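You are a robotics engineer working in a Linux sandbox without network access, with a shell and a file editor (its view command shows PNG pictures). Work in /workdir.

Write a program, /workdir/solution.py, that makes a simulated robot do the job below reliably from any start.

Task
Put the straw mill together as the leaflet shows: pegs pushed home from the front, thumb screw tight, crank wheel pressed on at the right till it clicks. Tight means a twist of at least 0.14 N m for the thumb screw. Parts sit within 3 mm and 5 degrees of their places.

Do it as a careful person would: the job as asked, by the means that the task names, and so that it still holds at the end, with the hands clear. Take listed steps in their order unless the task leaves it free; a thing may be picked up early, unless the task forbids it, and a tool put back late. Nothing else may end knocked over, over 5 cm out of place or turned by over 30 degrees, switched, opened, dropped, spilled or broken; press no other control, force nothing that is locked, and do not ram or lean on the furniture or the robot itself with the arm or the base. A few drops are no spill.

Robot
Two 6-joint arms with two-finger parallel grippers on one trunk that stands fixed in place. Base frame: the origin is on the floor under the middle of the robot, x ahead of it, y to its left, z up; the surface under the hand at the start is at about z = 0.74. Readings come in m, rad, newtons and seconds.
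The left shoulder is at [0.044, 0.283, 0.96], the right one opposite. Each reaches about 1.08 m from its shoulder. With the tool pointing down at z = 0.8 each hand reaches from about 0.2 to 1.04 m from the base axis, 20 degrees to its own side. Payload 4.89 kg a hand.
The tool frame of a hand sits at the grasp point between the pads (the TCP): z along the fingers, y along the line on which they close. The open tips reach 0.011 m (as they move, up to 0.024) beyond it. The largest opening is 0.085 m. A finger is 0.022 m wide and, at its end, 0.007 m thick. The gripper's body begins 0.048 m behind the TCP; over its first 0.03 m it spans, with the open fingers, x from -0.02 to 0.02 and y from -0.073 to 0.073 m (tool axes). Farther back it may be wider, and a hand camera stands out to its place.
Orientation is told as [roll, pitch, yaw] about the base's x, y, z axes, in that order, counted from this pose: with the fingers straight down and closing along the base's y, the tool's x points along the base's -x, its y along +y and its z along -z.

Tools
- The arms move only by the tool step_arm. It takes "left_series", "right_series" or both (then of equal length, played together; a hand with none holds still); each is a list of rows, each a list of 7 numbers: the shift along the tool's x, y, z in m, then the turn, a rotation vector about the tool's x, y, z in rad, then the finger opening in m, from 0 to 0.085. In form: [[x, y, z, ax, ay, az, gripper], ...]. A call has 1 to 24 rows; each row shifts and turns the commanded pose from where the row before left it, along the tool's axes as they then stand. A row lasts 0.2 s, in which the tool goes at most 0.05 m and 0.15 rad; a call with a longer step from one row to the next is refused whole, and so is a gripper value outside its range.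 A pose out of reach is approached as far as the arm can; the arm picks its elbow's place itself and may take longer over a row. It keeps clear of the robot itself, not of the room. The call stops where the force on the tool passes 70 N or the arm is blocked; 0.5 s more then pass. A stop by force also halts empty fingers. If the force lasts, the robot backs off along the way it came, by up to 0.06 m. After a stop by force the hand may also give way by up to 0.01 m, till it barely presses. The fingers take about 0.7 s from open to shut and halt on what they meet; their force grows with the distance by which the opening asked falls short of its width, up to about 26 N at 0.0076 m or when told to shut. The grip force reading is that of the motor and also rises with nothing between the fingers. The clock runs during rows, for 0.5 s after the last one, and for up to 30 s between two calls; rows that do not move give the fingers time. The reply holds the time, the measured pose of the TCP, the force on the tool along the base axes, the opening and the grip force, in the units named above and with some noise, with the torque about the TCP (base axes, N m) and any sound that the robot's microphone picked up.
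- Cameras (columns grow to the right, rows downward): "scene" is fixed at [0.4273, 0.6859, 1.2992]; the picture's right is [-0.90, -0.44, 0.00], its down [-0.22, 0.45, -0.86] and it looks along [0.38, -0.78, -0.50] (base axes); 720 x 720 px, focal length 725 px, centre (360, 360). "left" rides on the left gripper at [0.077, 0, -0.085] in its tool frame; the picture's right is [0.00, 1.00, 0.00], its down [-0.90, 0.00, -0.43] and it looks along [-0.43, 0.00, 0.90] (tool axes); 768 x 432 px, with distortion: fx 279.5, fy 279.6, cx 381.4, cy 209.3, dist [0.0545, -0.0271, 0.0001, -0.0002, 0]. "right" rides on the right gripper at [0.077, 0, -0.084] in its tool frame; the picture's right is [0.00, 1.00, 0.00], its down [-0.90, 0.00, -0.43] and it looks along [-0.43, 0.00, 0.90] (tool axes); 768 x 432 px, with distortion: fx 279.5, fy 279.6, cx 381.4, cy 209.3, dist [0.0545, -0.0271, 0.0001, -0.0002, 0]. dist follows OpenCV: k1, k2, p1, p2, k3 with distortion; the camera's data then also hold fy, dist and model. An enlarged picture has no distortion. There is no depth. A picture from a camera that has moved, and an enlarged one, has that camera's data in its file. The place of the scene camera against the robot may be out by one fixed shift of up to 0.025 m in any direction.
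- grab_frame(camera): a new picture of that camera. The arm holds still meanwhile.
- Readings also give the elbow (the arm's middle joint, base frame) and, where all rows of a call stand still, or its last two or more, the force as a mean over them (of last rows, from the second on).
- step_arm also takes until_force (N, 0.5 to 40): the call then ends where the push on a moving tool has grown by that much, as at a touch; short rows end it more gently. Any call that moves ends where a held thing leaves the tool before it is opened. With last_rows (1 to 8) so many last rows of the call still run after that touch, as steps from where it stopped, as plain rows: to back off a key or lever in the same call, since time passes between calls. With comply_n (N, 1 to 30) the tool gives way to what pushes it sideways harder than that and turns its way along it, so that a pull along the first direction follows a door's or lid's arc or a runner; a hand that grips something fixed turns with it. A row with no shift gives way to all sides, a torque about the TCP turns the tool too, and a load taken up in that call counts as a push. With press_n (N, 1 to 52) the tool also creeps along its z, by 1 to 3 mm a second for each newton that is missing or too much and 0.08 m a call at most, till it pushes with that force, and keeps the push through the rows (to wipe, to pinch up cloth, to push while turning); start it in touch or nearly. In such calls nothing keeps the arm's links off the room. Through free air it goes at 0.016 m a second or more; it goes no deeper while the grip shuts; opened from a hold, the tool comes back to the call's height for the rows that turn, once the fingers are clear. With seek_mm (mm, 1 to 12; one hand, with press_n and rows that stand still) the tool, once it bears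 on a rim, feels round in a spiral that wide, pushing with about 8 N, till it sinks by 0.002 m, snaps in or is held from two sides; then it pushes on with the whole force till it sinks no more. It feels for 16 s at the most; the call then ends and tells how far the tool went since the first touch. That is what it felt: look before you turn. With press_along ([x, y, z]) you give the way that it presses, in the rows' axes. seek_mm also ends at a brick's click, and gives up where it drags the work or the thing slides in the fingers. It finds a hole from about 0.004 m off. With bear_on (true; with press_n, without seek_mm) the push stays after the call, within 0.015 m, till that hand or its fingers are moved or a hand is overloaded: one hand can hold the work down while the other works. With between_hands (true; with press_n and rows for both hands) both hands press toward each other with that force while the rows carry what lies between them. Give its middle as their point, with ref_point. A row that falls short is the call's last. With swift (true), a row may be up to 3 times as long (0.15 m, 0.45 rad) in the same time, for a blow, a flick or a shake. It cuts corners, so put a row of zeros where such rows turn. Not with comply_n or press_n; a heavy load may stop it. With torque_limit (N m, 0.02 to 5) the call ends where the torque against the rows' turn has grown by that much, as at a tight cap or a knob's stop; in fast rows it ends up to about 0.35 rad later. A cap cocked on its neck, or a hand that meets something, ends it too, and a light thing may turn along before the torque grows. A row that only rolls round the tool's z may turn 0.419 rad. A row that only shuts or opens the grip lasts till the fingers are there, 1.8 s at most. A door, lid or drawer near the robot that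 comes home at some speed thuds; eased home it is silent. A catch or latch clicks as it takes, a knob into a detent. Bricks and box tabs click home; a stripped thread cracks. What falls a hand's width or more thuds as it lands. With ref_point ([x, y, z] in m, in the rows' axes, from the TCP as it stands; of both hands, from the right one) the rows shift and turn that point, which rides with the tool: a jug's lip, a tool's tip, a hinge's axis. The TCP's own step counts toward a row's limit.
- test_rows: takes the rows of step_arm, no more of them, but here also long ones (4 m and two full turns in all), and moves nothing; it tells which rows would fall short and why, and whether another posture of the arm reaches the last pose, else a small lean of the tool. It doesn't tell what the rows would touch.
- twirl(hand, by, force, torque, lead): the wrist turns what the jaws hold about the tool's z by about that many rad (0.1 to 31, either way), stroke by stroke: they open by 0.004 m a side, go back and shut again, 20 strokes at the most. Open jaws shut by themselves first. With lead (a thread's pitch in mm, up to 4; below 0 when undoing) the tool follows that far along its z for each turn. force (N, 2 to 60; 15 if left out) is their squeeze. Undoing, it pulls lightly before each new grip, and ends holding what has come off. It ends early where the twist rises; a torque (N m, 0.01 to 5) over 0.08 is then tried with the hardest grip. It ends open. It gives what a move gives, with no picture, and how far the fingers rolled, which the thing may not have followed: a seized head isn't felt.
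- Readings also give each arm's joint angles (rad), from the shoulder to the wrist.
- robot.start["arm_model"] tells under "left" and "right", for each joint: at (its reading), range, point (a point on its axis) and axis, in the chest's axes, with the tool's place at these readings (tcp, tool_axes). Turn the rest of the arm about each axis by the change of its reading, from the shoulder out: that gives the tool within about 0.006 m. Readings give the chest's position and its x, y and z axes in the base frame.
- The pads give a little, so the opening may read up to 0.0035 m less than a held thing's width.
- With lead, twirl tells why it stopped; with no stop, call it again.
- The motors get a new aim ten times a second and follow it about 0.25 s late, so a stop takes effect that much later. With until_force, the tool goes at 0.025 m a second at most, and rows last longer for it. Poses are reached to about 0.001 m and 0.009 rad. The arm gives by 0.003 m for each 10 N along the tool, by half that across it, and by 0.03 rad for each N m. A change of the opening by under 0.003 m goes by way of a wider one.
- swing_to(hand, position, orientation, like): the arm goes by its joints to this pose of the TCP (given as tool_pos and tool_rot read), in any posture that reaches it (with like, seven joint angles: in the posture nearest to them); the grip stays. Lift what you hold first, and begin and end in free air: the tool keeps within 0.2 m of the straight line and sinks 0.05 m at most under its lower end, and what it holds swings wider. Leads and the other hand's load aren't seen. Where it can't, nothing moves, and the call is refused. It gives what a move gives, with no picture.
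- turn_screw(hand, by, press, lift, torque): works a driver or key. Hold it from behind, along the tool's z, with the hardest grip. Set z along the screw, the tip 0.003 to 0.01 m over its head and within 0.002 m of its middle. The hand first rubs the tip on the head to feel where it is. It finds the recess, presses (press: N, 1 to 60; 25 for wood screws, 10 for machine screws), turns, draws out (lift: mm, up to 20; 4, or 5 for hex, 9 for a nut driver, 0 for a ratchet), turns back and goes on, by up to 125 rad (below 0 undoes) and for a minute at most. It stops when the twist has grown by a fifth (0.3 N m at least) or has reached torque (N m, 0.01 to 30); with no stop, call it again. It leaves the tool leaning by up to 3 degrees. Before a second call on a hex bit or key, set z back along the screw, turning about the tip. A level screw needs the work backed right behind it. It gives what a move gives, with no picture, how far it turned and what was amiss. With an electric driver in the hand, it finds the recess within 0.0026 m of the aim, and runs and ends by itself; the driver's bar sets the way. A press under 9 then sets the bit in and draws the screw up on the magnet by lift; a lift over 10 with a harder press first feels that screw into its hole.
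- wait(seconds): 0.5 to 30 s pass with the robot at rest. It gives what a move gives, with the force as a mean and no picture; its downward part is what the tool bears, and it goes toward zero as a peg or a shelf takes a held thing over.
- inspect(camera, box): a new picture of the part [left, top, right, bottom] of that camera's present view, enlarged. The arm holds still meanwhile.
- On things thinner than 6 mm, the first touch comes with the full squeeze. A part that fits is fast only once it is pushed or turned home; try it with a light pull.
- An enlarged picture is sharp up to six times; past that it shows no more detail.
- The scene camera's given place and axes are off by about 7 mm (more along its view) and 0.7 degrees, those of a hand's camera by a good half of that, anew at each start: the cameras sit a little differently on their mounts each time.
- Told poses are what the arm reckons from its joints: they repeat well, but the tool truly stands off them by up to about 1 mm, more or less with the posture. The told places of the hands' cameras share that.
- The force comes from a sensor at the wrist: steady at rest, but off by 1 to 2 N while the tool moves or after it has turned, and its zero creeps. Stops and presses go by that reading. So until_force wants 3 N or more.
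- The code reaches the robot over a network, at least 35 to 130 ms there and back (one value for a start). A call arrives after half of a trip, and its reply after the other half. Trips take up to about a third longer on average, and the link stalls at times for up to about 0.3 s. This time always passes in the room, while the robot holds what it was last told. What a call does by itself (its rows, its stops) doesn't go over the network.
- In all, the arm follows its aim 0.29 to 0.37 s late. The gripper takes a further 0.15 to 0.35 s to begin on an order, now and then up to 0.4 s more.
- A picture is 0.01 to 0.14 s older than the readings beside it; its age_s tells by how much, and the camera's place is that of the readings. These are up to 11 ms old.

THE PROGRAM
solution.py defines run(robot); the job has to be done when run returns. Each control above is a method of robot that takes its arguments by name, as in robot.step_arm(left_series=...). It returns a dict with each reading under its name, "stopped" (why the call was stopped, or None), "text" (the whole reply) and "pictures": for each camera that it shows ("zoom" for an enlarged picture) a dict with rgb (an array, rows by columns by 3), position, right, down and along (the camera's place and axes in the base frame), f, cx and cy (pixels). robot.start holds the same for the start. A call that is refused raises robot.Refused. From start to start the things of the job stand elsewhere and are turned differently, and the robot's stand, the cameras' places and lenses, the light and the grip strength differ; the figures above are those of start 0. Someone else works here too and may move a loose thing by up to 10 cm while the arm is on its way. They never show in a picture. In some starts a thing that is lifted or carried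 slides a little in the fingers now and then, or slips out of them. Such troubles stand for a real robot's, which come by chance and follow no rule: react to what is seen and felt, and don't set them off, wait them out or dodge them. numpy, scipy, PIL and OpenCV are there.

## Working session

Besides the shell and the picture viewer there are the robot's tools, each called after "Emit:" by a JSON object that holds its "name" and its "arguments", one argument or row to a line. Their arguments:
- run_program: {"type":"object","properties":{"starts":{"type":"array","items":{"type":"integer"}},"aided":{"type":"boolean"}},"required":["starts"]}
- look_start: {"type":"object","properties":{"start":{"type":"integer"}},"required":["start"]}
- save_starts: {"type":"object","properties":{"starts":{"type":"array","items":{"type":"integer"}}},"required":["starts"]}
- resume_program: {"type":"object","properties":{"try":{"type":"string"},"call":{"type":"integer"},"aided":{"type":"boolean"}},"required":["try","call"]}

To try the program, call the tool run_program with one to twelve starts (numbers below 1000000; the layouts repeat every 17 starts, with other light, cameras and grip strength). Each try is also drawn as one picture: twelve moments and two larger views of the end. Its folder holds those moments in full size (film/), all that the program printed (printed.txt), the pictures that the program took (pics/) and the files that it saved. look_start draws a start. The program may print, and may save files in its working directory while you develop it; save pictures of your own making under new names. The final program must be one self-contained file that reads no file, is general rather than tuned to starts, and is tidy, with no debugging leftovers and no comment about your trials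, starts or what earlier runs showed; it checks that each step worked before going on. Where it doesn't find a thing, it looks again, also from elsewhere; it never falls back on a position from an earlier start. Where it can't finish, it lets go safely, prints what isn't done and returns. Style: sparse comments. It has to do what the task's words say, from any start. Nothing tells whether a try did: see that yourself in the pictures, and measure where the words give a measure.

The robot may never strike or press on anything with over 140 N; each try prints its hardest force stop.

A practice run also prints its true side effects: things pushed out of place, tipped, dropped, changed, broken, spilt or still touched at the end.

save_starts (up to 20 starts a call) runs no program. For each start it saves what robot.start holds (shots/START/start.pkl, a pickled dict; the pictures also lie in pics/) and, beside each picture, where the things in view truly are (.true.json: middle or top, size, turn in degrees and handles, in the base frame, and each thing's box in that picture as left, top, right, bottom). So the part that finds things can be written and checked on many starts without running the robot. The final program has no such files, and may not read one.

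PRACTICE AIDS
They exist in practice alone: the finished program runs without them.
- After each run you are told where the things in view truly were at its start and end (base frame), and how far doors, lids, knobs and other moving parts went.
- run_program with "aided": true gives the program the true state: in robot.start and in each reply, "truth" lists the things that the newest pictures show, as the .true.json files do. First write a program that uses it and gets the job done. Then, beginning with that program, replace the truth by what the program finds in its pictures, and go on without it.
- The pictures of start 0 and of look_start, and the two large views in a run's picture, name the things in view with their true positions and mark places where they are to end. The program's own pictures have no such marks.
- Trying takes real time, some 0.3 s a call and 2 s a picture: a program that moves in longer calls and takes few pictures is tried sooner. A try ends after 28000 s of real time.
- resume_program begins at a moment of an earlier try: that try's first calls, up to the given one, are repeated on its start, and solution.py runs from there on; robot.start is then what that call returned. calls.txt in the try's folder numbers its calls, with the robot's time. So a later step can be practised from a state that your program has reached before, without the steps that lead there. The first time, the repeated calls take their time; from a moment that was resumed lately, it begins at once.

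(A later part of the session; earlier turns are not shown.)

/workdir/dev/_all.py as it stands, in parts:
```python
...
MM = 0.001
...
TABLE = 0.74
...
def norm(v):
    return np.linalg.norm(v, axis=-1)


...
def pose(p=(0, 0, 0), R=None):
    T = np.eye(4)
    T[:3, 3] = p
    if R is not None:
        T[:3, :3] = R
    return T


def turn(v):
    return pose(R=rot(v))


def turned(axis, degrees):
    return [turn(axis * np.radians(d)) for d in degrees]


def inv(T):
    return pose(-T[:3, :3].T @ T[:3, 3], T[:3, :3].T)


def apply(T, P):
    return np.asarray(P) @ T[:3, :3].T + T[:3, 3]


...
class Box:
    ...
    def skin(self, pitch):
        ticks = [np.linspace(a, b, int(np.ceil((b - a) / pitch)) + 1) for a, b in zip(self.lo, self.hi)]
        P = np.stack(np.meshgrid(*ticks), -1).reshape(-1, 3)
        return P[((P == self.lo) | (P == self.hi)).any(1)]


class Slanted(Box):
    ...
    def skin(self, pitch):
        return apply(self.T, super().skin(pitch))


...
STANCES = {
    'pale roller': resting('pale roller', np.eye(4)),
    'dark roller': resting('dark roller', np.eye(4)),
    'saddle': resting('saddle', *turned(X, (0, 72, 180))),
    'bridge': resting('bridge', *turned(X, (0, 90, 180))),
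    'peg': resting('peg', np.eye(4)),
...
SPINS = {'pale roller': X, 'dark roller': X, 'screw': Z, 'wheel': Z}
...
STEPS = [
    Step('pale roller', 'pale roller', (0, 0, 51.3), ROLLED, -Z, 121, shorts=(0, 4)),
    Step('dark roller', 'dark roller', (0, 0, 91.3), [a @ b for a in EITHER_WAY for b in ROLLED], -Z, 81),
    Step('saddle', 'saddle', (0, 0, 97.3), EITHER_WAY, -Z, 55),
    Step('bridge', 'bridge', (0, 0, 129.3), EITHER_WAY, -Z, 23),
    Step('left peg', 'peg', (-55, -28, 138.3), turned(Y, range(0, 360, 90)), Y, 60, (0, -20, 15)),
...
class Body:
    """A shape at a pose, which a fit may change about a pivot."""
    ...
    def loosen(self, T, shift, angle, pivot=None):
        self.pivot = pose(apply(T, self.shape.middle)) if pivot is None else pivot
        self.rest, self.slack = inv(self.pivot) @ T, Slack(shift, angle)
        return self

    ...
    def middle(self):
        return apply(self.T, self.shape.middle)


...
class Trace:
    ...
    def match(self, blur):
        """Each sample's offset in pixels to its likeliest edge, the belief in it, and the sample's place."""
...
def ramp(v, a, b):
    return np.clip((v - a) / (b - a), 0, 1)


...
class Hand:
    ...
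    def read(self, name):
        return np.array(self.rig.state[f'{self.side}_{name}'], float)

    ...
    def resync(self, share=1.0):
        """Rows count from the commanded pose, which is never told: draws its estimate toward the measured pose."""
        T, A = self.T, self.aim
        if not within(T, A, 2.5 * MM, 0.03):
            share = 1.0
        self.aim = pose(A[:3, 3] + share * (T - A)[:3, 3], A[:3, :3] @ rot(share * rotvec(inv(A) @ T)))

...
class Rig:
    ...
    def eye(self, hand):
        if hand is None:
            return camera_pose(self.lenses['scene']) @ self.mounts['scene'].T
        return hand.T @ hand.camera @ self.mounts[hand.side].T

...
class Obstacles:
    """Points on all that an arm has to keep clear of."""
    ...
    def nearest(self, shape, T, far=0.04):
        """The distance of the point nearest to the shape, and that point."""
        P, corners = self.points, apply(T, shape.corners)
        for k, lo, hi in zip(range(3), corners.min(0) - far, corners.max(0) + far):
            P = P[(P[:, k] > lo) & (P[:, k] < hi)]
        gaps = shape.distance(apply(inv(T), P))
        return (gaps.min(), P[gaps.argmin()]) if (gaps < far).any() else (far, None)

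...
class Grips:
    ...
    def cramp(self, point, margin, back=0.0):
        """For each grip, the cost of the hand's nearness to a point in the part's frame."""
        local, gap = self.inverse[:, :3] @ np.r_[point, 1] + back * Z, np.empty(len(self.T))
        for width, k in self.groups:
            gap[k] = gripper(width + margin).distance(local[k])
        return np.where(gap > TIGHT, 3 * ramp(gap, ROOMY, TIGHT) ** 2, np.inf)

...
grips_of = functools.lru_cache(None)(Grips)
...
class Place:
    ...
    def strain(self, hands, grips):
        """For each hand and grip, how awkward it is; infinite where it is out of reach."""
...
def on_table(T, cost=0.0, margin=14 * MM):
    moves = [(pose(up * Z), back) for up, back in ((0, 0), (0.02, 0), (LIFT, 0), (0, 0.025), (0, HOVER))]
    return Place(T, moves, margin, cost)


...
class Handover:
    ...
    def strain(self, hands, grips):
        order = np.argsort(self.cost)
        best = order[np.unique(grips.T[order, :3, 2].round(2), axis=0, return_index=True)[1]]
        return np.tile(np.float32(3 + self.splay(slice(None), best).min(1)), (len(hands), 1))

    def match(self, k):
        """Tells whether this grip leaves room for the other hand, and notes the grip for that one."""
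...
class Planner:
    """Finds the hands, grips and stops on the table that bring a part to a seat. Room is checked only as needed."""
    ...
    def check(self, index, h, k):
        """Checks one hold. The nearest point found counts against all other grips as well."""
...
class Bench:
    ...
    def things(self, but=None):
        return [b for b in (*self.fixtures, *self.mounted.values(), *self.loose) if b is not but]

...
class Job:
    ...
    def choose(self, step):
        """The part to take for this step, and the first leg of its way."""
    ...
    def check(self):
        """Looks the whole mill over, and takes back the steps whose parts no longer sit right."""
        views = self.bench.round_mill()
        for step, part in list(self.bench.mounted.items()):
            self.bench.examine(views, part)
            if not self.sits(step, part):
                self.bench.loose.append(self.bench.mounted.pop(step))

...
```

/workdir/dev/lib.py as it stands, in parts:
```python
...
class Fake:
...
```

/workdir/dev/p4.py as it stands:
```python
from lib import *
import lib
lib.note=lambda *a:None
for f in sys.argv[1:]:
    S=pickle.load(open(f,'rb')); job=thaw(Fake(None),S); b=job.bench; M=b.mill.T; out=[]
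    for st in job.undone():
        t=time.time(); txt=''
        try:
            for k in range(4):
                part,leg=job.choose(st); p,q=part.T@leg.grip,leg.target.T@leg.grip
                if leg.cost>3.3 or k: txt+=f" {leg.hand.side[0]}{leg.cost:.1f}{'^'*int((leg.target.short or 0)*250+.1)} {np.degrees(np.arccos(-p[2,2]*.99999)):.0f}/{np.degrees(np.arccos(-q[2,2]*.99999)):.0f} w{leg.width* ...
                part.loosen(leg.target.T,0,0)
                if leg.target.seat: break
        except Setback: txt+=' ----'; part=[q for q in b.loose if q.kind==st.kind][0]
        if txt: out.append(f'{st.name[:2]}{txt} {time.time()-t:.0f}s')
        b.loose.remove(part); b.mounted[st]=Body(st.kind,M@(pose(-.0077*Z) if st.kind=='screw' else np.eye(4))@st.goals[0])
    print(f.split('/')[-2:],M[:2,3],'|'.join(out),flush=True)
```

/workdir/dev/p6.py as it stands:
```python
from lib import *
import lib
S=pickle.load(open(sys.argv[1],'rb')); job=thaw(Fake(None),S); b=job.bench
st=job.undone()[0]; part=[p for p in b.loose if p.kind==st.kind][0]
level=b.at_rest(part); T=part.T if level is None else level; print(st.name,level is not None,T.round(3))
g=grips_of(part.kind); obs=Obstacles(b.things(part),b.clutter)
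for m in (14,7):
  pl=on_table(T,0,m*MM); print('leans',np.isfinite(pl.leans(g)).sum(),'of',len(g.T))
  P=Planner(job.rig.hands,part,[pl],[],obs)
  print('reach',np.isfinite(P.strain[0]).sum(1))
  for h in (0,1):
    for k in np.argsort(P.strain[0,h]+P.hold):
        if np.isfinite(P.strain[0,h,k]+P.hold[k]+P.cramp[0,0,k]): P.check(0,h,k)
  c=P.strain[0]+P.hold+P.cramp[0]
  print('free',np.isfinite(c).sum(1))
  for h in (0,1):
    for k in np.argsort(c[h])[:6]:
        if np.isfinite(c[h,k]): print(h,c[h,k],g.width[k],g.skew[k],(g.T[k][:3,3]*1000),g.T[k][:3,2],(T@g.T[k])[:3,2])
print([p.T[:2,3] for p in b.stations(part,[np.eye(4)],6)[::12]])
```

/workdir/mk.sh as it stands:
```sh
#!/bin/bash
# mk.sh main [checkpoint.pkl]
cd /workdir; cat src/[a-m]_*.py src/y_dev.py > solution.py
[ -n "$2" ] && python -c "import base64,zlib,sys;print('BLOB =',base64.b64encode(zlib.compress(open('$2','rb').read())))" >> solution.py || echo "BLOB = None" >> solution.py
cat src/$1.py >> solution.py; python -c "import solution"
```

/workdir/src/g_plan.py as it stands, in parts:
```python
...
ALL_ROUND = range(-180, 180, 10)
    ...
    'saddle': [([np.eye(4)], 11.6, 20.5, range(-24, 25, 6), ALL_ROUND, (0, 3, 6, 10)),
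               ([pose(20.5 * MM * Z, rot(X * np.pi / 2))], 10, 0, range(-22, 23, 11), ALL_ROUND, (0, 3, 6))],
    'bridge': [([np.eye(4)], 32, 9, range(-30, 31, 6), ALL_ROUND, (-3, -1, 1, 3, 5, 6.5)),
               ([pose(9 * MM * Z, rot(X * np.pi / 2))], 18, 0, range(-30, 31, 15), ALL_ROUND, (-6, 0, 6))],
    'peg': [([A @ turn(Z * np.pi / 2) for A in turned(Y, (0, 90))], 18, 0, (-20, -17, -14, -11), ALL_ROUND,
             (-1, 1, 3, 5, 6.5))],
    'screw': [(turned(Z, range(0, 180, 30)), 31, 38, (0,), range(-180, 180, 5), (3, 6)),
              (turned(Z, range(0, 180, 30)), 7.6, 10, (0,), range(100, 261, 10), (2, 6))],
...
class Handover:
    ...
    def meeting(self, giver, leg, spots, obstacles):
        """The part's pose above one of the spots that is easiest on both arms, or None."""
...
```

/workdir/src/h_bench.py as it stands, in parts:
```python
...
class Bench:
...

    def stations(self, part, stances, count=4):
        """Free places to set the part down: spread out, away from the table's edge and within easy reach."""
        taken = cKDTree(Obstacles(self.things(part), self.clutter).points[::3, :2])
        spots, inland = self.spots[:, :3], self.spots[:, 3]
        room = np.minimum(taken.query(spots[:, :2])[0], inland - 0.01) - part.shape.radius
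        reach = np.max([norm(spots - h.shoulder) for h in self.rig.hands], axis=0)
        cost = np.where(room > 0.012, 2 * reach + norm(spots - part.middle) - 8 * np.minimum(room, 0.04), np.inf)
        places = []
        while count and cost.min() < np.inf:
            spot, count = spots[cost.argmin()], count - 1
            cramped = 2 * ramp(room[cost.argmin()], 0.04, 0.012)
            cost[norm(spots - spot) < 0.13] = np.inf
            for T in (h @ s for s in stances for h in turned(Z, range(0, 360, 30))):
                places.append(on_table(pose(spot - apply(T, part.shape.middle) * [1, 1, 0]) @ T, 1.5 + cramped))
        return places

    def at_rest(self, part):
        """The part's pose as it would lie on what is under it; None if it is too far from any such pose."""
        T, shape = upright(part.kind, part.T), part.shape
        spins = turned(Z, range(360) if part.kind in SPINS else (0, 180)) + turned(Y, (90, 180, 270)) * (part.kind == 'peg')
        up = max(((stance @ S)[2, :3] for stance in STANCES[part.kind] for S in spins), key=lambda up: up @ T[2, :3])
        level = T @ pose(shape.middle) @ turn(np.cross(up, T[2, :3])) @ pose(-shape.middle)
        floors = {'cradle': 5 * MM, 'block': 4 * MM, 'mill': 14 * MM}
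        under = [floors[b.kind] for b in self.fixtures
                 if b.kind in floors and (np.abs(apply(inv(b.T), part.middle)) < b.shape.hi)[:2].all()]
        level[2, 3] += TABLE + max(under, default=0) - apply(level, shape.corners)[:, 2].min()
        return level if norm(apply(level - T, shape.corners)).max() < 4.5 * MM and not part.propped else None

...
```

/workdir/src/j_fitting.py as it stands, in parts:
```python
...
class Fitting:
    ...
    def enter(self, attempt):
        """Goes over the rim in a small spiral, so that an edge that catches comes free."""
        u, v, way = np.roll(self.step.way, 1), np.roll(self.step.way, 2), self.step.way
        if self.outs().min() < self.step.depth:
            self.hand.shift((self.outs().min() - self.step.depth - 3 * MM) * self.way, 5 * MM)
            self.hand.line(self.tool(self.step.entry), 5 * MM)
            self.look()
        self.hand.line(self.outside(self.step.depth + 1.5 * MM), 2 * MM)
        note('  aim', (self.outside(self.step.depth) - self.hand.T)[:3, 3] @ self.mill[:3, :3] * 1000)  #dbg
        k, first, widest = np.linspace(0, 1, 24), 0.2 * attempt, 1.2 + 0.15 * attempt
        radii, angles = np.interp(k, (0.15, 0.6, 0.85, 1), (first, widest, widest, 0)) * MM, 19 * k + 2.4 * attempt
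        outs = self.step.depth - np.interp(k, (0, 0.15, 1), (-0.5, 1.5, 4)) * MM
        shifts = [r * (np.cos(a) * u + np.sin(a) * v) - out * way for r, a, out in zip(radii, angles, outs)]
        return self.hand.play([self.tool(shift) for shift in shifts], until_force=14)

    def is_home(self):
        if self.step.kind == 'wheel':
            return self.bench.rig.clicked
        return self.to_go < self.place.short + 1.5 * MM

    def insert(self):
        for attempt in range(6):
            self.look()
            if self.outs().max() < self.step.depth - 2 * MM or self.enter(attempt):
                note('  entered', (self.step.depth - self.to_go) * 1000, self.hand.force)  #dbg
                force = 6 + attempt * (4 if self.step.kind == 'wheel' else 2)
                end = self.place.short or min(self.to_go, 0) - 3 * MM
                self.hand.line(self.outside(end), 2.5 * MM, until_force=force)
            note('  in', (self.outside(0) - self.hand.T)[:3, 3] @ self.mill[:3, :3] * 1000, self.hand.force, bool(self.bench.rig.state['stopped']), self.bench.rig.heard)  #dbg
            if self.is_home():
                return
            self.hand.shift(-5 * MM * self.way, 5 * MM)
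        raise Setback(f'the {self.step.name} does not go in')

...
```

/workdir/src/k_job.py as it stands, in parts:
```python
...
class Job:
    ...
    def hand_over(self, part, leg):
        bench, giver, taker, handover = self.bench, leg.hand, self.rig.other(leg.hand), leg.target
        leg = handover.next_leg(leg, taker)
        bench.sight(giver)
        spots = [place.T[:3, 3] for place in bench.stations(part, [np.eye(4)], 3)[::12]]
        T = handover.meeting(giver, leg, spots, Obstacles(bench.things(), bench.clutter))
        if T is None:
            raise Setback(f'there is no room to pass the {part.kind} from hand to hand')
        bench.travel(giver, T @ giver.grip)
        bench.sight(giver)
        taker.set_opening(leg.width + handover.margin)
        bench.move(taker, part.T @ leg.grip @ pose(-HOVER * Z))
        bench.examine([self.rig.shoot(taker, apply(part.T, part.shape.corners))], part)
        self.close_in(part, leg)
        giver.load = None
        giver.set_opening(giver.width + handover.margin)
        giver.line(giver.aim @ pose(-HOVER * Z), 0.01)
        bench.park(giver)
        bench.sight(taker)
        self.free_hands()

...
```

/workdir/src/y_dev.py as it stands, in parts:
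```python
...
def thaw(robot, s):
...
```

```bash
cd /workdir && for s in 127 129; do echo == $s; awk '/plan back guide/{p=1} /plan front guide/{p=0} p' runs/027_start$s/log.txt | grep -v -E "refit|top " | cut -c1-170; done
```

```text
== 127
[338] plan back guide left 15.20 [ 729.3 -189.6  740. ] None [ 0.   1.4 24.4] 54.00 0.00
[345]   closed 53.80 21.00 [ 0.3  0.3 -0.2] [ 0.7 -0.6  0.3]
[349]   down -0.34 [-0.6 -0.2  3.2] None
[352] plan back guide right 11.60 seat 0.01 [ 0.  14.9 34.6] 54.00 0.00
[359]   closed 53.80 21.40 [ 0.2 -0.7  0.3] [-0.6  1.   0.7]
[361]   sight guide (0.82 325) [ 0.2  1.  -0.2] [-0.5 -1.3 -4.6]
[365]   blind
[368]   blind
[369]   aim [ 0.3  0.9 -1.1]
[370]   entered 0.36 [ 2.6 -1.9  5.4]
[371]   in [ -0.5   0.  -12.7] [ 2.9 -1.5  5.8] False 
[374]   blind
[375]   aim [ 0.9  1.4 -1.1]
[376]   entered -0.32 [0.5 0.2 7.9]
[377]   in [  0.5   1.  -13.5] [0.8 0.1 7.8] False 
[380]   blind
[381]   aim [ 0.5  1.1 -0.8]
[382]   entered -0.13 [0.6 0.2 7.6]
[383]   in [  0.4   1.4 -13.3] [0.1 0.2 5.9] False 
[386]   blind
[387]   aim [ 0.5  1.3 -1. ]
[388]   entered 0.67 [ 4.4 -1.5  4.5]
[389]   in [ -0.1  -0.4 -12.6] [ 4.3 -1.6  4.5] False 
[392]   blind
[393]   aim [ 0.1  0.7 -1.2]
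[394]   entered 0.26 [0.8 0.  6. ]
[395]   in [  0.6   1.3 -12.9] [ 0.5 -0.2  6.4] False 
[398]   blind
[399]   aim [ 0.4  1.2 -0.6]
[400]   entered 0.46 [ 1.1 -0.8  5.7]
[401]   in [  0.1   0.7 -12.7] [ 0.6 -0.3  5.8] False 
[403] SETBACK the back guide does not go in
[407]   down 0.78 [-0.1  0.4  0.8] stopped in row 10 (right hand): the force on the tool changed by as much as was asked; the commanded pose now lies on the row's line, a
[427] search 0 []
[427] plan back guide right 11.60 seat 0.01 [ 0.  14.9 34.6] 54.00 0.00
[434]   closed 54.20 21.00 [0.  0.  0.2] [0.3 0.2 0.2]
[436]   sight guide (0.84 335) [-0.3  0.9 -0.2] [-0.1  0.  -4.4]
[440]   blind
[443]   blind
[444]   aim [ 0.6  0.2 -2. ]
[445]   entered 3.56 [ 0.3 -2.  -0.9]
[446]   in [ 0.  -0.4 -9.6] [ 0.5 -2.7 -0.5] False 
[450]   examine guide 0.97 52 [ 0.  56.1 54.2] [-0.6  0.3 -0.5]
[468]   examine guide 0.97 773 [-0.1 56.3 54.2] [-0.5  0.4  0.5]
== 129
[296] plan back guide right 4.40 seat 0.00 [ 0.  0. 33.] 54.00 0.00
[303]   closed 54.10 31.90 [0.1 0.  0.5] [ 0.2 -0.5 -0.2]
[305]   sight guide (0.92 333) [-0.4  0.1  0.2] [-1.7  4.4 -6.3]
[309]   sight guide (0.70 3) (1.00 24) [ 0.8 -0.2 -1.4] [0.1 0.1 0.5] mill (1.00 52) (0.99 334) [-0.4 -0.3  0. ]
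[312]   blind
[313]   aim [ 0.3 -0.5 -1.8]
[314]   entered 3.09 [-4.7  0.2  0.1]
[315]   in [ 0.3  0.6 -1.7] [ 0.1  0.3 -0.4] True 
[318]   blind
[318]   entered 8.66 [-3.7 -0.2 -2.4]
[319]   in [ 0.4  0.7 -1.7] [-0.4  0.5  0.4] True 
[322]   blind
[322]   entered 8.56 [-4.2  0.2 -1.3]
[323]   in [ 0.3  0.8 -1.6] [-0.2  0.4  1.3] True 
[326]   blind
[326]   entered 8.56 [-3.4  0.3 -1.5]
[327]   in [ 0.5  0.7 -1.5] [-5.4 -0.8  9.7] False 
[330]   blind
[330]   entered 11.62 [-4.1 -0.4  1.4]
[331]   in [ 0.8  0.5 -1.6] [-2.2  1.2  8.7] False 
[334]   blind
[334]   entered 11.62 [-1.6  2.   0.7]
[335]   in [ 0.6  0.6 -1.6] [-5.8 -0.2  9.5] False 
[337] SETBACK the back guide does not go in
[341]   down 0.86 [-0.3  0.2  0.3] stopped in row 10 (right hand): the force on the tool changed by as much as was asked; the commanded pose now lies on the row's line, a
[361] search 0 []
[361] plan back guide right 4.55 seat 0.00 [ 0.  0. 33.] 54.00 0.00
[368]   closed 54.10 31.20 [ 0.1 -0.2  0.7] [-0.7  0.1 -0.1]
[370]   sight guide (0.92 325) [ 0.3 -0.3  0.3] [-1.1 -2.2 -2.4]
[374]   blind
[377]   blind
[378]   aim [-0.5 -0.3 -1.6]
[379]   entered 4.05 [-0.9  0.8 -1.3]
[380]   in [-0.2  0.1 -0.4] [-0.1  0.3  1.3] True 
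[384]   examine guide 1.00 31 [ 0.3 55.9 54.4] [-0.6  0.4 -0.2]
[402]   examine guide 0.97 802 [ 0.4 56.2 54.2] [-0.6  0.4  0.1]
```

```bash
cd /workdir && cat > dev/aims.py <<'E'
import re,glob,sys,numpy as np,collections
np.set_printoptions(precision=2,suppress=True)
A=collections.defaultdict(list); N=collections.defaultdict(list); pairs=[]
for d in sorted(sum([glob.glob(f'/workdir/runs/{p}_*') for p in sys.argv[1:]],[])):
    name=None; aim=None
    for l in open(d+'/log.txt'):
        m=re.match(r'\[\d+\] (re)?plan (.*?) (left|right) ',l)
        if m: name=m[2]+('*' if m[1] else ''); N[name].append(0); aim=None
        m=re.match(r'\[\d+\]   aim \[(.*?)\]',l)
        if m:
            aim=np.array(m[1].split(),float)
            if N[name][-1]==0: A[name].append(aim)
        m=re.match(r'\[\d+\]   in \[(.*?)\]',l)
        if m:
            N[name][-1]+=1
            if aim is not None and 'peg' not in name and 'wheel' not in name: pairs.append(np.r_[aim[:2],np.array(m[1].split(),float)[:2]])
for k in N: print(f'{k:14}',np.bincount(N[k],minlength=7)[1:],*([np.mean(A[k],0),np.std(A[k],0)] if A[k] else []))
print(np.cov(np.array(pairs).T))
E
python dev/aims.py 023 024 026 027
```

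```text
pale roller    [32  0  0  0  0  0] [ 0.01 -0.11 -1.36] [0.23 0.33 0.24]
dark roller    [32  0  0  0  0  0] [ 0.03 -0.25 -1.42] [0.4  0.38 0.4 ]
saddle         [28  2  1  0  0  0] [-0.1  -0.12 -1.49] [0.35 0.39 0.4 ]
bridge         [28  3  0  0  0  0] [-0.04 -0.12 -1.44] [0.33 0.39 0.41]
left peg       [31  0  0  0  0  0] [-0.04  1.48  0.13] [0.37 0.34 0.36]
right peg      [31  0  0  0  0  0] [-0.03  1.59  0.1 ] [0.26 0.26 0.26]
thumb screw    [31  0  0  0  0  0] [-0.13 -0.07 -1.45] [0.34 0.29 0.31]
back guide     [30  1  0  0  0  2] [ 0.02 -0.18 -1.53] [0.36 0.35 0.47]
front guide    [29  0  0  1  0  0] [ 0.09 -0.06 -1.48] [0.33 0.41 0.43]
crank wheel    [29  0  0  0  0  0] [-1.39 -0.04  0.19] [0.47 0.39 0.37]
left peg*      [17  0  0  0  0  0]
right peg*     [22  0  0  0  0  0]
[[ 0.12  0.    0.04  0.02]
 [ 0.    0.17 -0.    0.05]
 [ 0.04 -0.    0.12  0.01]
 [ 0.02  0.05  0.01  0.17]]
```

```bash
cd /workdir && python - <<'E'
p='src/j_fitting.py'; s=open(p).read()
s=s.replace("""        k, first, widest = np""","""        self.hand.resync(0.3)
        k, first, widest = np""")
s=s.replace("""    def is_home(self):
        if self.step.kind == 'wheel':
            return self.bench.rig.clicked
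        return self.to_go < self.place.short + 1.5 * MM
""","""    def is_home(self, attempt):
        if self.step.kind == 'wheel':
            return self.bench.rig.clicked
        return self.to_go < self.place.short + min(1.5 + 0.5 * attempt, 3) * MM
""")
s=s.replace("if self.is_home():","if self.is_home(attempt):")
open(p,'w').write(s)
E
mkdir -p dev/lay; for d in runs/0{24,26,27}_*; do n=${d##*start}; cp $(ls $d/ck*.pkl | head -1) dev/lay/$((n%17)).pkl; done; ls dev/lay
cat > dev/p7.py <<'E'
from lib import *
import lib
lib.note=lambda *a:None
def samples(seed,kinds,lays,n=1):
  for lay in lays:
    for i,st in enumerate(STEPS):
      if kinds and st.kind not in kinds: continue
      for j in range(n):
       for m,S in enumerate(STANCES[st.kind]):
        if st.kind=='screw' and m in (0,3): continue
        rng=np.random.default_rng([seed,lay,i,j,m])
        job=thaw(Fake(None),pickle.load(open(f'lay/{lay}.pkl','rb'))); b=job.bench; M=b.mill.T
        for s in STEPS[:i]:
            q=[q for q in b.loose if q.kind==s.kind][0]; b.loose.remove(q); b.mounted[s]=Body(s.kind,M@(pose(-.0077*Z) if s.kind=='screw' else np.eye(4))@s.goals[0])
        parts=[q for q in b.loose if q.kind==st.kind]; part=parts[0]
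        for q in parts[1:]: b.loose.remove(q); b.fixtures.append(q)
        b.loose.remove(part); p0=part.middle[:2]
        for _ in range(200):
            p=p0+(M[:2,3]-p0)*rng.uniform(0,1)*(rng.uniform()<.4)+rng.normal(0,.03,2)
            T=turn(Z*rng.uniform(0,6.3))@S; T=pose(np.r_[p,TABLE]-apply(T,part.shape.middle)*[1,1,0])@T
            if Obstacles(b.things(),b.clutter).nearest(part.shape,T)[0]>0.001: break
        else: continue
        part.loosen(T,0,0); b.loose.append(part)
        yield lay,st,m,job,part
def grippable(job,part):
    b=job.bench; g=grips_of(part.kind)
    P=Planner(job.rig.hands,part,[on_table(part.T,0,7*MM)],[],Obstacles(b.things(part),b.clutter))
    r=np.isfinite(P.strain[0]).any()
    for _ in range(500):
        c=P.strain[0]+P.hold+P.cramp[0]; h,k=np.unravel_index(c.argmin(),c.shape)
        if not np.isfinite(c[h,k]): return 'room' if r else 'reach'
        if (0,h,k) in P.checked: return 'ok'
        P.check(0,h,k)
if __name__=='__main__':
  C=collections.defaultdict(collections.Counter)
  for lay,st,m,job,part in samples(int(sys.argv[2]),[k for k in sys.argv[3].split(',') if k],eval(sys.argv[4]),int(sys.argv[5])):
    r=grippable(job,part); t=time.time()
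    if sys.argv[1]=='full' and r=='ok':
        try: job.choose(st)
        except Setback: r='plan'
    C[st.kind,m][r]+=1
    if r!='ok' and len(sys.argv)>6: print(lay,st.name,m,r,part.middle[:2],apply(inv(job.bench.mill.T),part.middle)[:2],f'{np.degrees(np.arctan2(part.T[1,0],part.T[0,0])):.0f} {time.time()-t:.0f}s',flush=True)
  for k,v in C.items(): print(k,dict(v))
E
cd dev; export OMP_NUM_THREADS=1; time python p7.py quick 0 '' 'range(17)' 3
```

```text
0.pkl
1.pkl
10.pkl
11.pkl
12.pkl
13.pkl
14.pkl
15.pkl
16.pkl
2.pkl
3.pkl
4.pkl
5.pkl
6.pkl
7.pkl
8.pkl
9.pkl
('pale roller', 0) {'ok': 51}
('dark roller', 0) {'ok': 51}
('saddle', 0) {'ok': 51}
('saddle', 1) {'ok': 51}
('saddle', 2) {'ok': 50, 'reach': 1}
('bridge', 0) {'ok': 49, 'reach': 2}
('bridge', 1) {'ok': 50, 'room': 1}
('bridge', 2) {'ok': 50, 'reach': 1}
('peg', 0) {'ok': 101, 'room': 1}
('screw', 1) {'ok': 49, 'room': 2}
('screw', 2) {'ok': 51}
('guide', 0) {'ok': 99, 'room': 2, 'reach': 1}
('guide', 1) {'ok': 101, 'reach': 1}
('guide', 2) {'ok': 100, 'room': 2}
('guide', 3) {'ok': 100, 'room': 2}
('wheel', 0) {'ok': 51}
('wheel', 1) {'ok': 51}
('wheel', 2) {'ok': 51}
real	1m25.000s
user	1m24.319s
sys	0m0.478s
```

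```bash
cd /workdir/dev; export OMP_NUM_THREADS=1; (python p7.py full 0 '' 'range(0,17,2)' 1 v > o1.txt 2>&1 &); timeout 570 python p7.py full 0 '' 'range(1,17,2)' 1 v > o2.txt 2>&1; cat o1.txt o2.txt
```

```text
0 right peg 0 room [ 0.8  -0.13] [ 0.1  -0.04] 95 0s
6 back guide 1 reach [1.06 0.14] [-0.27  0.17] 145 0s
1 front guide 0 room [ 1.01 -0.04] [-0.04  0.17] -89 0s
1 front guide 2 room [ 0.96 -0.02] [-0.06  0.12] -176 0s
1 front guide 3 room [ 0.97 -0.07] [-0.01  0.13] 24 0s
3 bridge 0 reach [ 1.07 -0.44] [0.31 0.18] -94 0s
('pale roller', 0) {'ok': 8}
('dark roller', 0) {'ok': 8}
('saddle', 0) {'ok': 8}
('saddle', 1) {'ok': 8}
('saddle', 2) {'ok': 8}
('bridge', 0) {'ok': 7, 'reach': 1}
('bridge', 1) {'ok': 8}
('bridge', 2) {'ok': 8}
('peg', 0) {'ok': 16}
('screw', 1) {'ok': 8}
('screw', 2) {'ok': 8}
('guide', 0) {'ok': 15, 'room': 1}
('guide', 1) {'ok': 16}
('guide', 2) {'ok': 15, 'room': 1}
('guide', 3) {'ok': 15, 'room': 1}
('wheel', 0) {'ok': 8}
('wheel', 1) {'ok': 8}
('wheel', 2) {'ok': 8}
```

```bash
cd /workdir && cat dev/o1.txt | grep -v "^("; python - <<'E'
p='src/h_bench.py'; s=open(p).read()
a=s.index("    def stations(self"); b=s.index("    def at_rest(self")
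s=s[:a]+'''    def free_spots(self, part, count):
        """Spots with room for the part: spread out, away from the table's edge and within easy reach."""
        spots, inland, shape = self.spots[:, :3], self.spots[:, 3], part.shape
        size = shape.radius if part.kind in SPINS else (shape.hi - shape.lo)[:2].mean() / 2 + 0.01
        room = np.minimum(self.taken(part).query(spots[:, :2])[0] - size, inland - 0.01 - shape.radius)
        cost = np.where(room > 0.012, 2 * self.reach(spots) + norm(spots - part.middle) - 8 * np.minimum(room, 0.04), np.inf)
        while count and cost.min() < np.inf:
            spot, count = spots[cost.argmin()], count - 1
            cost[norm(spots - spot) < 0.13] = np.inf
            yield spot

    def taken(self, but):
        return cKDTree(Obstacles(self.things(but), self.clutter).points[::3, :2])

    def reach(self, spots):
        return np.max([norm(spots - hand.shoulder) for hand in self.rig.hands], axis=0)

    def stations(self, part, stances, count):
        """Places to set the part down at, in any of the stances and at any heading."""
        taken, places = self.taken(part), []
        for spot, stance, heading in itertools.product(self.free_spots(part, count), stances, turned(Z, range(0, 360, 30))):
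            T = pose(spot - apply(heading @ stance, part.shape.middle) * [1, 1, 0]) @ heading @ stance
            room = taken.query(apply(T, part.shape.skin[::11])[:, :2])[0].min()
            if room > 0.012:
                places.append(on_table(T, 1.5 + 2 * ramp(room, 0.045, 0.012) + 3 * ramp(self.reach(spot), 1.0, 1.2)))
        return places

'''+s[b:]
open(p,'w').write(s)
p='src/k_job.py'; s=open(p).read()
s=s.replace("""        spots = [place.T[:3, 3] for place in bench.stations(part, [np.eye(4)], 3)[::12]]
        T = handover.meeting(giver, leg, spots, Obs""","""        T = handover.meeting(giver, leg, bench.free_spots(part, 3), Obs""")
open(p,'w').write(s)
p='src/g_plan.py'; s=open(p).read()
s=s.replace("""range(-22, 23, 11), ALL_ROUND, (0, 3, 6))],""","""range(-22, 23, 11), ALL_ROUND, (0, 3, 6)),
               ([np.eye(4)], 11.6, 11, (-55, 55), ALL_ROUND, (0, 3, 6))],""")
s=s.replace("""range(-30, 31, 15), ALL_ROUND, (-6, 0, 6))],""","""range(-30, 31, 15), ALL_ROUND, (-6, 0, 6)),
               ([np.eye(4)], 20, 9, (-60, 60), ALL_ROUND, (-1, 2, 5))],""")
s=s.replace("""             (-1, 1, 3, 5, 6.5))],
    'screw'""","""             (-1, 1, 3, 5, 6.5)),
            ([A @ turn(Z * np.pi / 2) for A in turned(Y, (0, 90))], 6, 0, (18,), ALL_ROUND, (5,))],
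    'screw'""")
open(p,'w').write(s)
E
cd dev; export OMP_NUM_THREADS=1; sed -i 's/^print(\[p.T.*/print(list(b.free_spots(part,6)))\nfor k in range(3):\n    part,leg=job.choose(st)\n    if leg.target.seat or isinstance(leg.target,Handover): break\n    part.loosen(leg.target.T,0,0)/' p6.py; python p6.py ../runs/027_start130/ck208.pkl; python p6.py ../runs/027_start130/ck090.pkl
```

```text
0 right peg 0 room [ 0.8  -0.13] [ 0.1  -0.04] 95 0s
6 back guide 1 reach [1.06 0.14] [-0.27  0.17] 145 0s
16 thumb screw 1 room [ 0.9  -0.35] [0.32 0.01] 29 0s
saddle True [[-0.91  0.41  0.    1.03]
 [ 0.41  0.91  0.    0.23]
 [ 0.    0.   -1.    0.77]
 [ 0.    0.    0.    1.  ]]
leans 216 of 7304
reach [ 0 45]
free [ 0 22]
1 5.3577538 0.0116 0.0 [61.26  0.   -6.19] [-0.34  0.    0.94] [ 0.31 -0.14 -0.94]
1 5.472835 0.0116 0.0 [64.15  0.   -4.85] [-0.5   0.    0.87] [ 0.46 -0.21 -0.87]
1 5.601477 0.0116 0.0 [58.7   0.   -9.97] [-0.17  0.    0.98] [ 0.16 -0.07 -0.98]
1 5.6597304 0.0116 0.0 [62.28  0.   -9.01] [-0.34  0.    0.94] [ 0.31 -0.14 -0.94]
1 5.686067 0.0116 0.0 [66.76  0.   -3.02] [-0.64  0.    0.77] [ 0.59 -0.26 -0.77]
1 5.7714295 0.0116 0.0 [65.65  0.   -7.44] [-0.5   0.    0.87] [ 0.46 -0.21 -0.87]
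leans 216 of 7304
reach [ 0 45]
free [ 0 22]
1 5.3577538 0.0116 0.0 [61.26  0.   -6.19] [-0.34  0.    0.94] [ 0.31 -0.14 -0.94]
1 5.472835 0.0116 0.0 [64.15  0.   -4.85] [-0.5   0.    0.87] [ 0.46 -0.21 -0.87]
1 5.601477 0.0116 0.0 [58.7   0.   -9.97] [-0.17  0.    0.98] [ 0.16 -0.07 -0.98]
1 5.6597304 0.0116 0.0 [62.28  0.   -9.01] [-0.34  0.    0.94] [ 0.31 -0.14 -0.94]
1 5.686067 0.0116 0.0 [66.76  0.   -3.02] [-0.64  0.    0.77] [ 0.59 -0.26 -0.77]
1 5.7714295 0.0116 0.0 [65.65  0.   -7.44] [-0.5   0.    0.87] [ 0.46 -0.21 -0.87]
[array([0.81, 0.13, 0.74]), array([ 0.73, -0.03,  0.74]), array([1.03, 0.25, 0.74]), array([0.95, 0.13, 0.74]), array([0.73, 0.33, 0.74]), array([1.17, 0.27, 0.74])]
plan saddle left 9.739778518676758 HANDOVER  [66.76  0.   -3.02] 11.6 0.0
saddle True [[-0.97 -0.23  0.    0.91]
 [ 0.23 -0.97  0.    0.08]
 [ 0.    0.    1.    0.74]
 [ 0.    0.    0.    1.  ]]
leans 1442 of 7304
reach [442 316]
free [12 15]
0 2.891037 0.0116 0.0 [30.61  0.   36.12] [-0.77  0.   -0.64] [ 0.75 -0.18 -0.64]
0 2.891037 0.0116 0.0 [30.61  0.   36.12] [-0.77  0.   -0.64] [ 0.75 -0.18 -0.64]
0 3.5215683 0.0116 0.0 [28.31  0.   34.19] [-0.77  0.   -0.64] [ 0.75 -0.18 -0.64]
0 3.5215683 0.0116 0.0 [28.31  0.   34.19] [-0.77  0.   -0.64] [ 0.75 -0.18 -0.64]
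0 5.2832785 0.0156 10.0 [30.33 -4.22 35.88] [-0.75  0.17 -0.63] [ 0.69 -0.34 -0.63]
0 5.4519463 0.0156 10.0 [25.45 -4.22 36.53] [-0.63  0.17 -0.75] [ 0.58 -0.32 -0.75]
1 4.1147346 0.0156 10.0 [26.96 -4.22 36.03] [-0.49  0.17 -0.85] [ 0.44 -0.28 -0.85]
1 4.1361175 0.0196 20.0 [14.92 -8.31 37.08] [-0.16  0.34 -0.93] [ 0.08 -0.37 -0.93]
1 4.2092395 0.0196 20.0 [17.76 -8.31 36.32] [-0.32  0.34 -0.88] [ 0.23 -0.41 -0.88]
1 4.310805 0.0196 20.0 [ 6.78 -8.31 39.14] [-0.32  0.34 -0.88] [ 0.23 -0.41 -0.88]
1 4.346023 0.0156 10.0 [25.45 -4.22 36.53] [-0.63  0.17 -0.75] [ 0.58 -0.32 -0.75]
1 4.4241176 0.0196 20.0 [20.92 -8.31 37.08] [-0.16  0.34 -0.93] [ 0.08 -0.37 -0.93]
leans 1462 of 7304
reach [447 318]
free [12 16]
0 2.7620747 0.0116 0.0 [30.61  0.   36.12] [-0.77  0.   -0.64] [ 0.75 -0.18 -0.64]
0 2.7620747 0.0116 0.0 [30.61  0.   36.12] [-0.77  0.   -0.64] [ 0.75 -0.18 -0.64]
0 3.0295424 0.0116 0.0 [28.31  0.   34.19] [-0.77  0.   -0.64] [ 0.75 -0.18 -0.64]
0 3.0295424 0.0116 0.0 [28.31  0.   34.19] [-0.77  0.   -0.64] [ 0.75 -0.18 -0.64]
0 4.723912 0.0156 10.0 [30.33 -4.22 35.88] [-0.75  0.17 -0.63] [ 0.69 -0.34 -0.63]
0 4.8867965 0.0156 10.0 [25.45 -4.22 36.53] [-0.63  0.17 -0.75] [ 0.58 -0.32 -0.75]
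1 3.6876888 0.0156 10.0 [26.96 -4.22 36.03] [-0.49  0.17 -0.85] [ 0.44 -0.28 -0.85]
1 3.7808735 0.0156 10.0 [25.45 -4.22 36.53] [-0.63  0.17 -0.75] [ 0.58 -0.32 -0.75]
1 4.1361175 0.0196 20.0 [14.92 -8.31 37.08] [-0.16  0.34 -0.93] [ 0.08 -0.37 -0.93]
1 4.2092395 0.0196 20.0 [17.76 -8.31 36.32] [-0.32  0.34 -0.88] [ 0.23 -0.41 -0.88]
1 4.238105 0.0196 20.0 [14.23 -8.31 33.14] [-0.16  0.34 -0.93] [ 0.08 -0.37 -0.93]
1 4.310805 0.0196 20.0 [ 6.78 -8.31 39.14] [-0.32  0.34 -0.88] [ 0.23 -0.41 -0.88]
[array([ 0.73, -0.05,  0.74]), array([0.81, 0.13, 0.74]), array([0.95, 0.13, 0.74]), array([0.73, 0.33, 0.74]), array([1.03, 0.25, 0.74]), array([ 0.75, -0.39,  0.74])]
plan saddle right 11.771272659301758 [729.42 330.3  740.  ] None [30.61  0.   36.12] 11.6 0.0
plan saddle right 4.245640754699707 seat 0.0 [18.15  0.   41.54] 11.6 0.0
```

```bash
cd /workdir/dev && export OMP_NUM_THREADS=1; sed -i "s/{'k'\*bool(leg.skew)}\"/{'k'*bool(leg.skew)}\"+('' if leg.target.seat else str(leg.target.T[:2,3]))/" p4.py; (timeout 560 python p4.py lay/{0,1,2,3,4,5,6,7,8}.pkl > o1.txt 2>&1 &) ; timeout 560 python p4.py lay/{9,10,11,12,13,14,15,16}.pkl cks/9w.pkl > o2.txt 2>&1; sleep 15; cat o1.txt o2.txt
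```

```text
['lay', '0.pkl'] [ 0.84 -0.03] sa l3.3 20/20 w12 1s|ba r5.4^ 11/11 w54 4s|cr r4.0 40/52 w56 2s
['lay', '1.pkl'] [ 0.84 -0.08] sa l3.9 30/30 w12 1s|ba l7.4 0/0 w54[0.68 0.04] r4.2 0/0 w54 13s|fr l9.8 26/26 w58k[0.68 0.04] r0.6 12/12 w54 3s|cr r3.9 40/52 w56 2s
['lay', '2.pkl'] [ 0.84 -0.08] ri r3.7 0/0 w18[ 0.68 -0.02] r0.5 0/0 w18 1s|ba r4.8^ 6/6 w54 3s|cr r3.9 40/52 w56 1s
['lay', '3.pkl'] [ 0.89 -0.13] pa r3.6 19/7 w40 4s|br r3.3 40/40 w32 0s|ri r3.7 0/0 w18[ 0.73 -0.05] r0.5 0/0 w18 1s|ba r5.6^ 11/11 w54 2s|cr r3.9 40/52 w56 1s
['lay', '4.pkl'] [ 0.89 -0.08] pa l4.8^ 14/19 w40 4s|sa r3.4 20/20 w12 1s|ba l10.8 0/0 w54[0.73 0.04] r7.6^^ 15/15 w54 18s|cr r3.9 40/52 w56 2s
['lay', '5.pkl'] [ 0.84 -0.13] ba r3.6 0/0 w54 2s|cr r3.8 40/52 w56 2s
['lay', '6.pkl'] [ 0.89 -0.13] pa r3.4 19/7 w40 6s|br r5.3 40/40 w32 0s|ba r5.8^ 11/11 w54 3s|cr r3.8 40/52 w56 2s
['lay', '7.pkl'] [ 0.84 -0.08] ba l7.4 0/0 w54[0.68 0.04] r4.2 0/0 w54 10s|cr r3.9 40/52 w56 2s
['lay', '9.pkl'] [0.73 0.19] cr r7.3 30/60 w56[0.33 0.03] l1.6 20/20 w56 12s
['lay', '10.pkl'] [ 0.84 -0.08] ba r4.4 0/0 w54 3s|cr r3.9 40/52 w56 2s
['lay', '11.pkl'] [ 0.89 -0.03] sa r11.4 50/50 w12[0.73 0.33] r3.9 30/30 w12 2s|ba r11.1^^ 18/18 w54 6s|cr r4.0 40/50 w56 1s
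['lay', '12.pkl'] [ 0.84 -0.03] ba r5.4^ 11/11 w54 3s|cr r4.0 40/50 w56 2s
['lay', '13.pkl'] [ 0.84 -0.08] ba r5.1^ 6/6 w54 3s|cr r3.9 40/52 w56 1s
['lay', '14.pkl'] [ 0.84 -0.03] ba r5.4^ 11/11 w54 3s|cr r4.0 40/50 w56 2s
['lay', '15.pkl'] [ 0.84 -0.08] ba r4.5 0/0 w54 3s|cr r3.9 40/52 w56 2s
['lay', '16.pkl'] [ 0.89 -0.03] sa r3.9 30/30 w12 1s|br r4.6 20/20 w32 0s|ba l14.3 0/0 w54[0.73 0.09] r11.1^^ 17/17 w54 22s|cr r4.0 40/50 w56 2s
['cks', '9w.pkl'] [0.73 0.19] cr r7.3 30/60 w56[0.33 0.03] l1.7 20/20 w56 11s
```

```bash
cd /workdir && tail -1 dev/o1.txt; grep "plan crank" runs/027_start128/log.txt; ./mk.sh probe5 runs/027_start130/ck136.pkl
```

```text
['lay', '7.pkl'] [ 0.84 -0.08] ba l7.4 0/0 w54[0.68 0.04] r4.2 0/0 w54 10s|cr r3.9 40/52 w56 2s
[310] plan crank wheel right 7.30 [329.   30.2 768. ] None [-5.8  0.  25.2] 56.00 0.00
[324] plan crank wheel left 1.62 seat 0.00 [-8.8  0.  14.3] 56.00 0.00
```

Emit:
{"name": "resume_program", "arguments": {
  "try": "027_start130",
  "call": 136
}}

```text
start 130: the program ran to its end; ended at 1552 s after 602 calls; force stops 0; side effects: none; picture: runs/028_start130/film.png
truly, at the start (base frame, m): long pale roller middle [0.814, 0.238, 0.765], turned 97.0 degrees; short dark roller middle [0.893, 0.249, 0.765], turned 87.0 degrees; brass saddle middle [0.913, 0.076, 0.753], turned 167.0 degrees; beech bridge middle [0.934, -0.394, 0.749], turned -154.0 degrees; locking peg middle [0.891, -0.15, 0.749], turned -95.0 degrees; straw guide middle [0.706, 0.066, 0.75], turned -114.0 degrees; locking peg middle [0.746, -0.2, 0.749], turned -93.0 degrees; straw guide middle [0.871, 0.379, 0.75], turned -11.0 degrees; thumb screw middle [0.899, -0.265, 0.766], turned -179.0 degrees; crank wheel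 middle [0.763, -0.292, 0.76], turned -99.0 degrees; screw block middle [0.899, -0.265, 0.752], turned -89.0 degrees; beaded caul middle [0.76, -0.605, 0.747], turned -90.0 degrees
truly, at the end (base frame, m): long pale roller middle [0.89, -0.038, 0.792], turned 0.0 degrees; short dark roller middle [0.891, -0.03, 0.832], turned 0.0 degrees; brass saddle middle [0.89, -0.03, 0.85], turned -90.0 degrees; beech bridge middle [0.89, -0.031, 0.878], turned -90.0 degrees; locking peg middle [0.88, -0.085, 0.878], turned -90.0 degrees; straw guide middle [0.946, -0.03, 0.804], turned -90.0 degrees; locking peg middle [0.88, 0.025, 0.878], turned -91.0 degrees; straw guide middle [0.834, -0.031, 0.804], turned 90.0 degrees; thumb screw middle [0.89, -0.031, 0.886], turned 123.0 degrees; crank wheel middle [0.89, -0.118, 0.792], turned 173.0 degrees
back guide: the fingers did not close on the guide as they should
front guide: the guide slipped out of the fingers
```

```bash
cd /workdir && tail -1 dev/o1.txt; grep -v -E "refit|top " runs/028_start130/log.txt | head -24 | cut -c1-170; ./mk.sh probe5
```

```text
['lay', '8.pkl'] [ 0.89 -0.03] sa r3.9 30/30 w12 1s|br r7.5 10/10 w36k[ 0.75 -0.25] r1.4 30/30 w32 1s|ba l14.7 0/0 w54[0.73 0.09] r11.5^^ 19/19 w54 20s|cr r4.0 40/50 w56 2s
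[154] search 0 []
[154] plan saddle left 9.74 HANDOVER  [66.8  0.  -3. ] 11.60 0.00
[160]   closed 12.00 24.70 [-0.3  0.   0.6] [-0.1  0.4 -0.4]
[162]   sight saddle (1.00 52) [-0.3  0.6 -0.2] [ 3.  -0.6  6.3]
[165]   sight saddle (0.96 50) [-1.1 -0.4 -0.3] [ 0.7 12.5 -0.1]
[168]   examine saddle 0.99 197 [ -11.2 -166.5  128.9] [-1.   0.8  0.9]
[171]   closed 12.00 25.10 [ 0.8 -0.7  0.4] [-0.1  0.4  0.2]
[175]   sight saddle (0.99 107) [ 0.1  0.5 -0.3] [-2.8  1.7  3.2]
[178]   down 1.23 [0.4 0.6 0.6] stopped in row 10 (right hand): the force on the tool changed by as much as was asked; the commanded pose now lies on the row's line, as f
[181] plan saddle right 4.25 seat 0.00 [18.1  0.  41.5] 11.60 0.00
[188]   closed 12.00 25.70 [-0.6 -0.1  0.3] [ 0.3 -0.4 -0.4]
[190]   sight saddle (0.99 179) [ 0.1  0.5 -0.1] [2.5 0.8 2.8]
[193]   sight saddle (0.99 181) (0.93 268) [-0.3 -0.5  0.6] [ 1.6 -6.8 -0. ] mill (0.93 625) (0.98 408) [ 0.2 -0.2  0.4]
[196]   sight saddle (0.99 182) (0.94 266) [-0.4  0.1  0.3] [-1.5  1.  -1. ] mill (0.94 602) (0.97 448) [ 0.3 -0.1  0.4]
[197]   aim [ 0.1 -0.5 -1.4]
[198]   entered 3.62 [-0.4 -0.5 -2.6]
[199]   in [ 0.3  0.  -0.5] [-0.9  0.5  3.1] True 
[203]   examine saddle 0.96 345 [-0.1 -0.  97.4] [ 1.1 -0.   0. ]
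[203] plan bridge right 1.41 seat 0.00 [-11.1   0.   28.3] 32.00 0.00
[209]   closed 32.00 24.70 [0.  0.2 0.6] [0.1 0.2 0.1]
[211]   sight bridge (0.99 247) [-0.2  0.9  0.2] [-0.   0.6  0.1]
[214]   sight bridge (0.99 248) (0.97 326) [-0.1 -0.2 -0.1] [-0.6 -1.8  0.9] mill (0.92 477) (0.96 407) [ 0.3 -0.1  0.7]
[217]   sight bridge (1.00 235) (0.98 328) [ 0.  -0.   0.1] [ 0.9  0.7 -0.7] mill (0.96 427) (0.97 405) [ 0.  -0.3  0.7]
[218]   aim [ 0.4 -0.3 -1.3]
```

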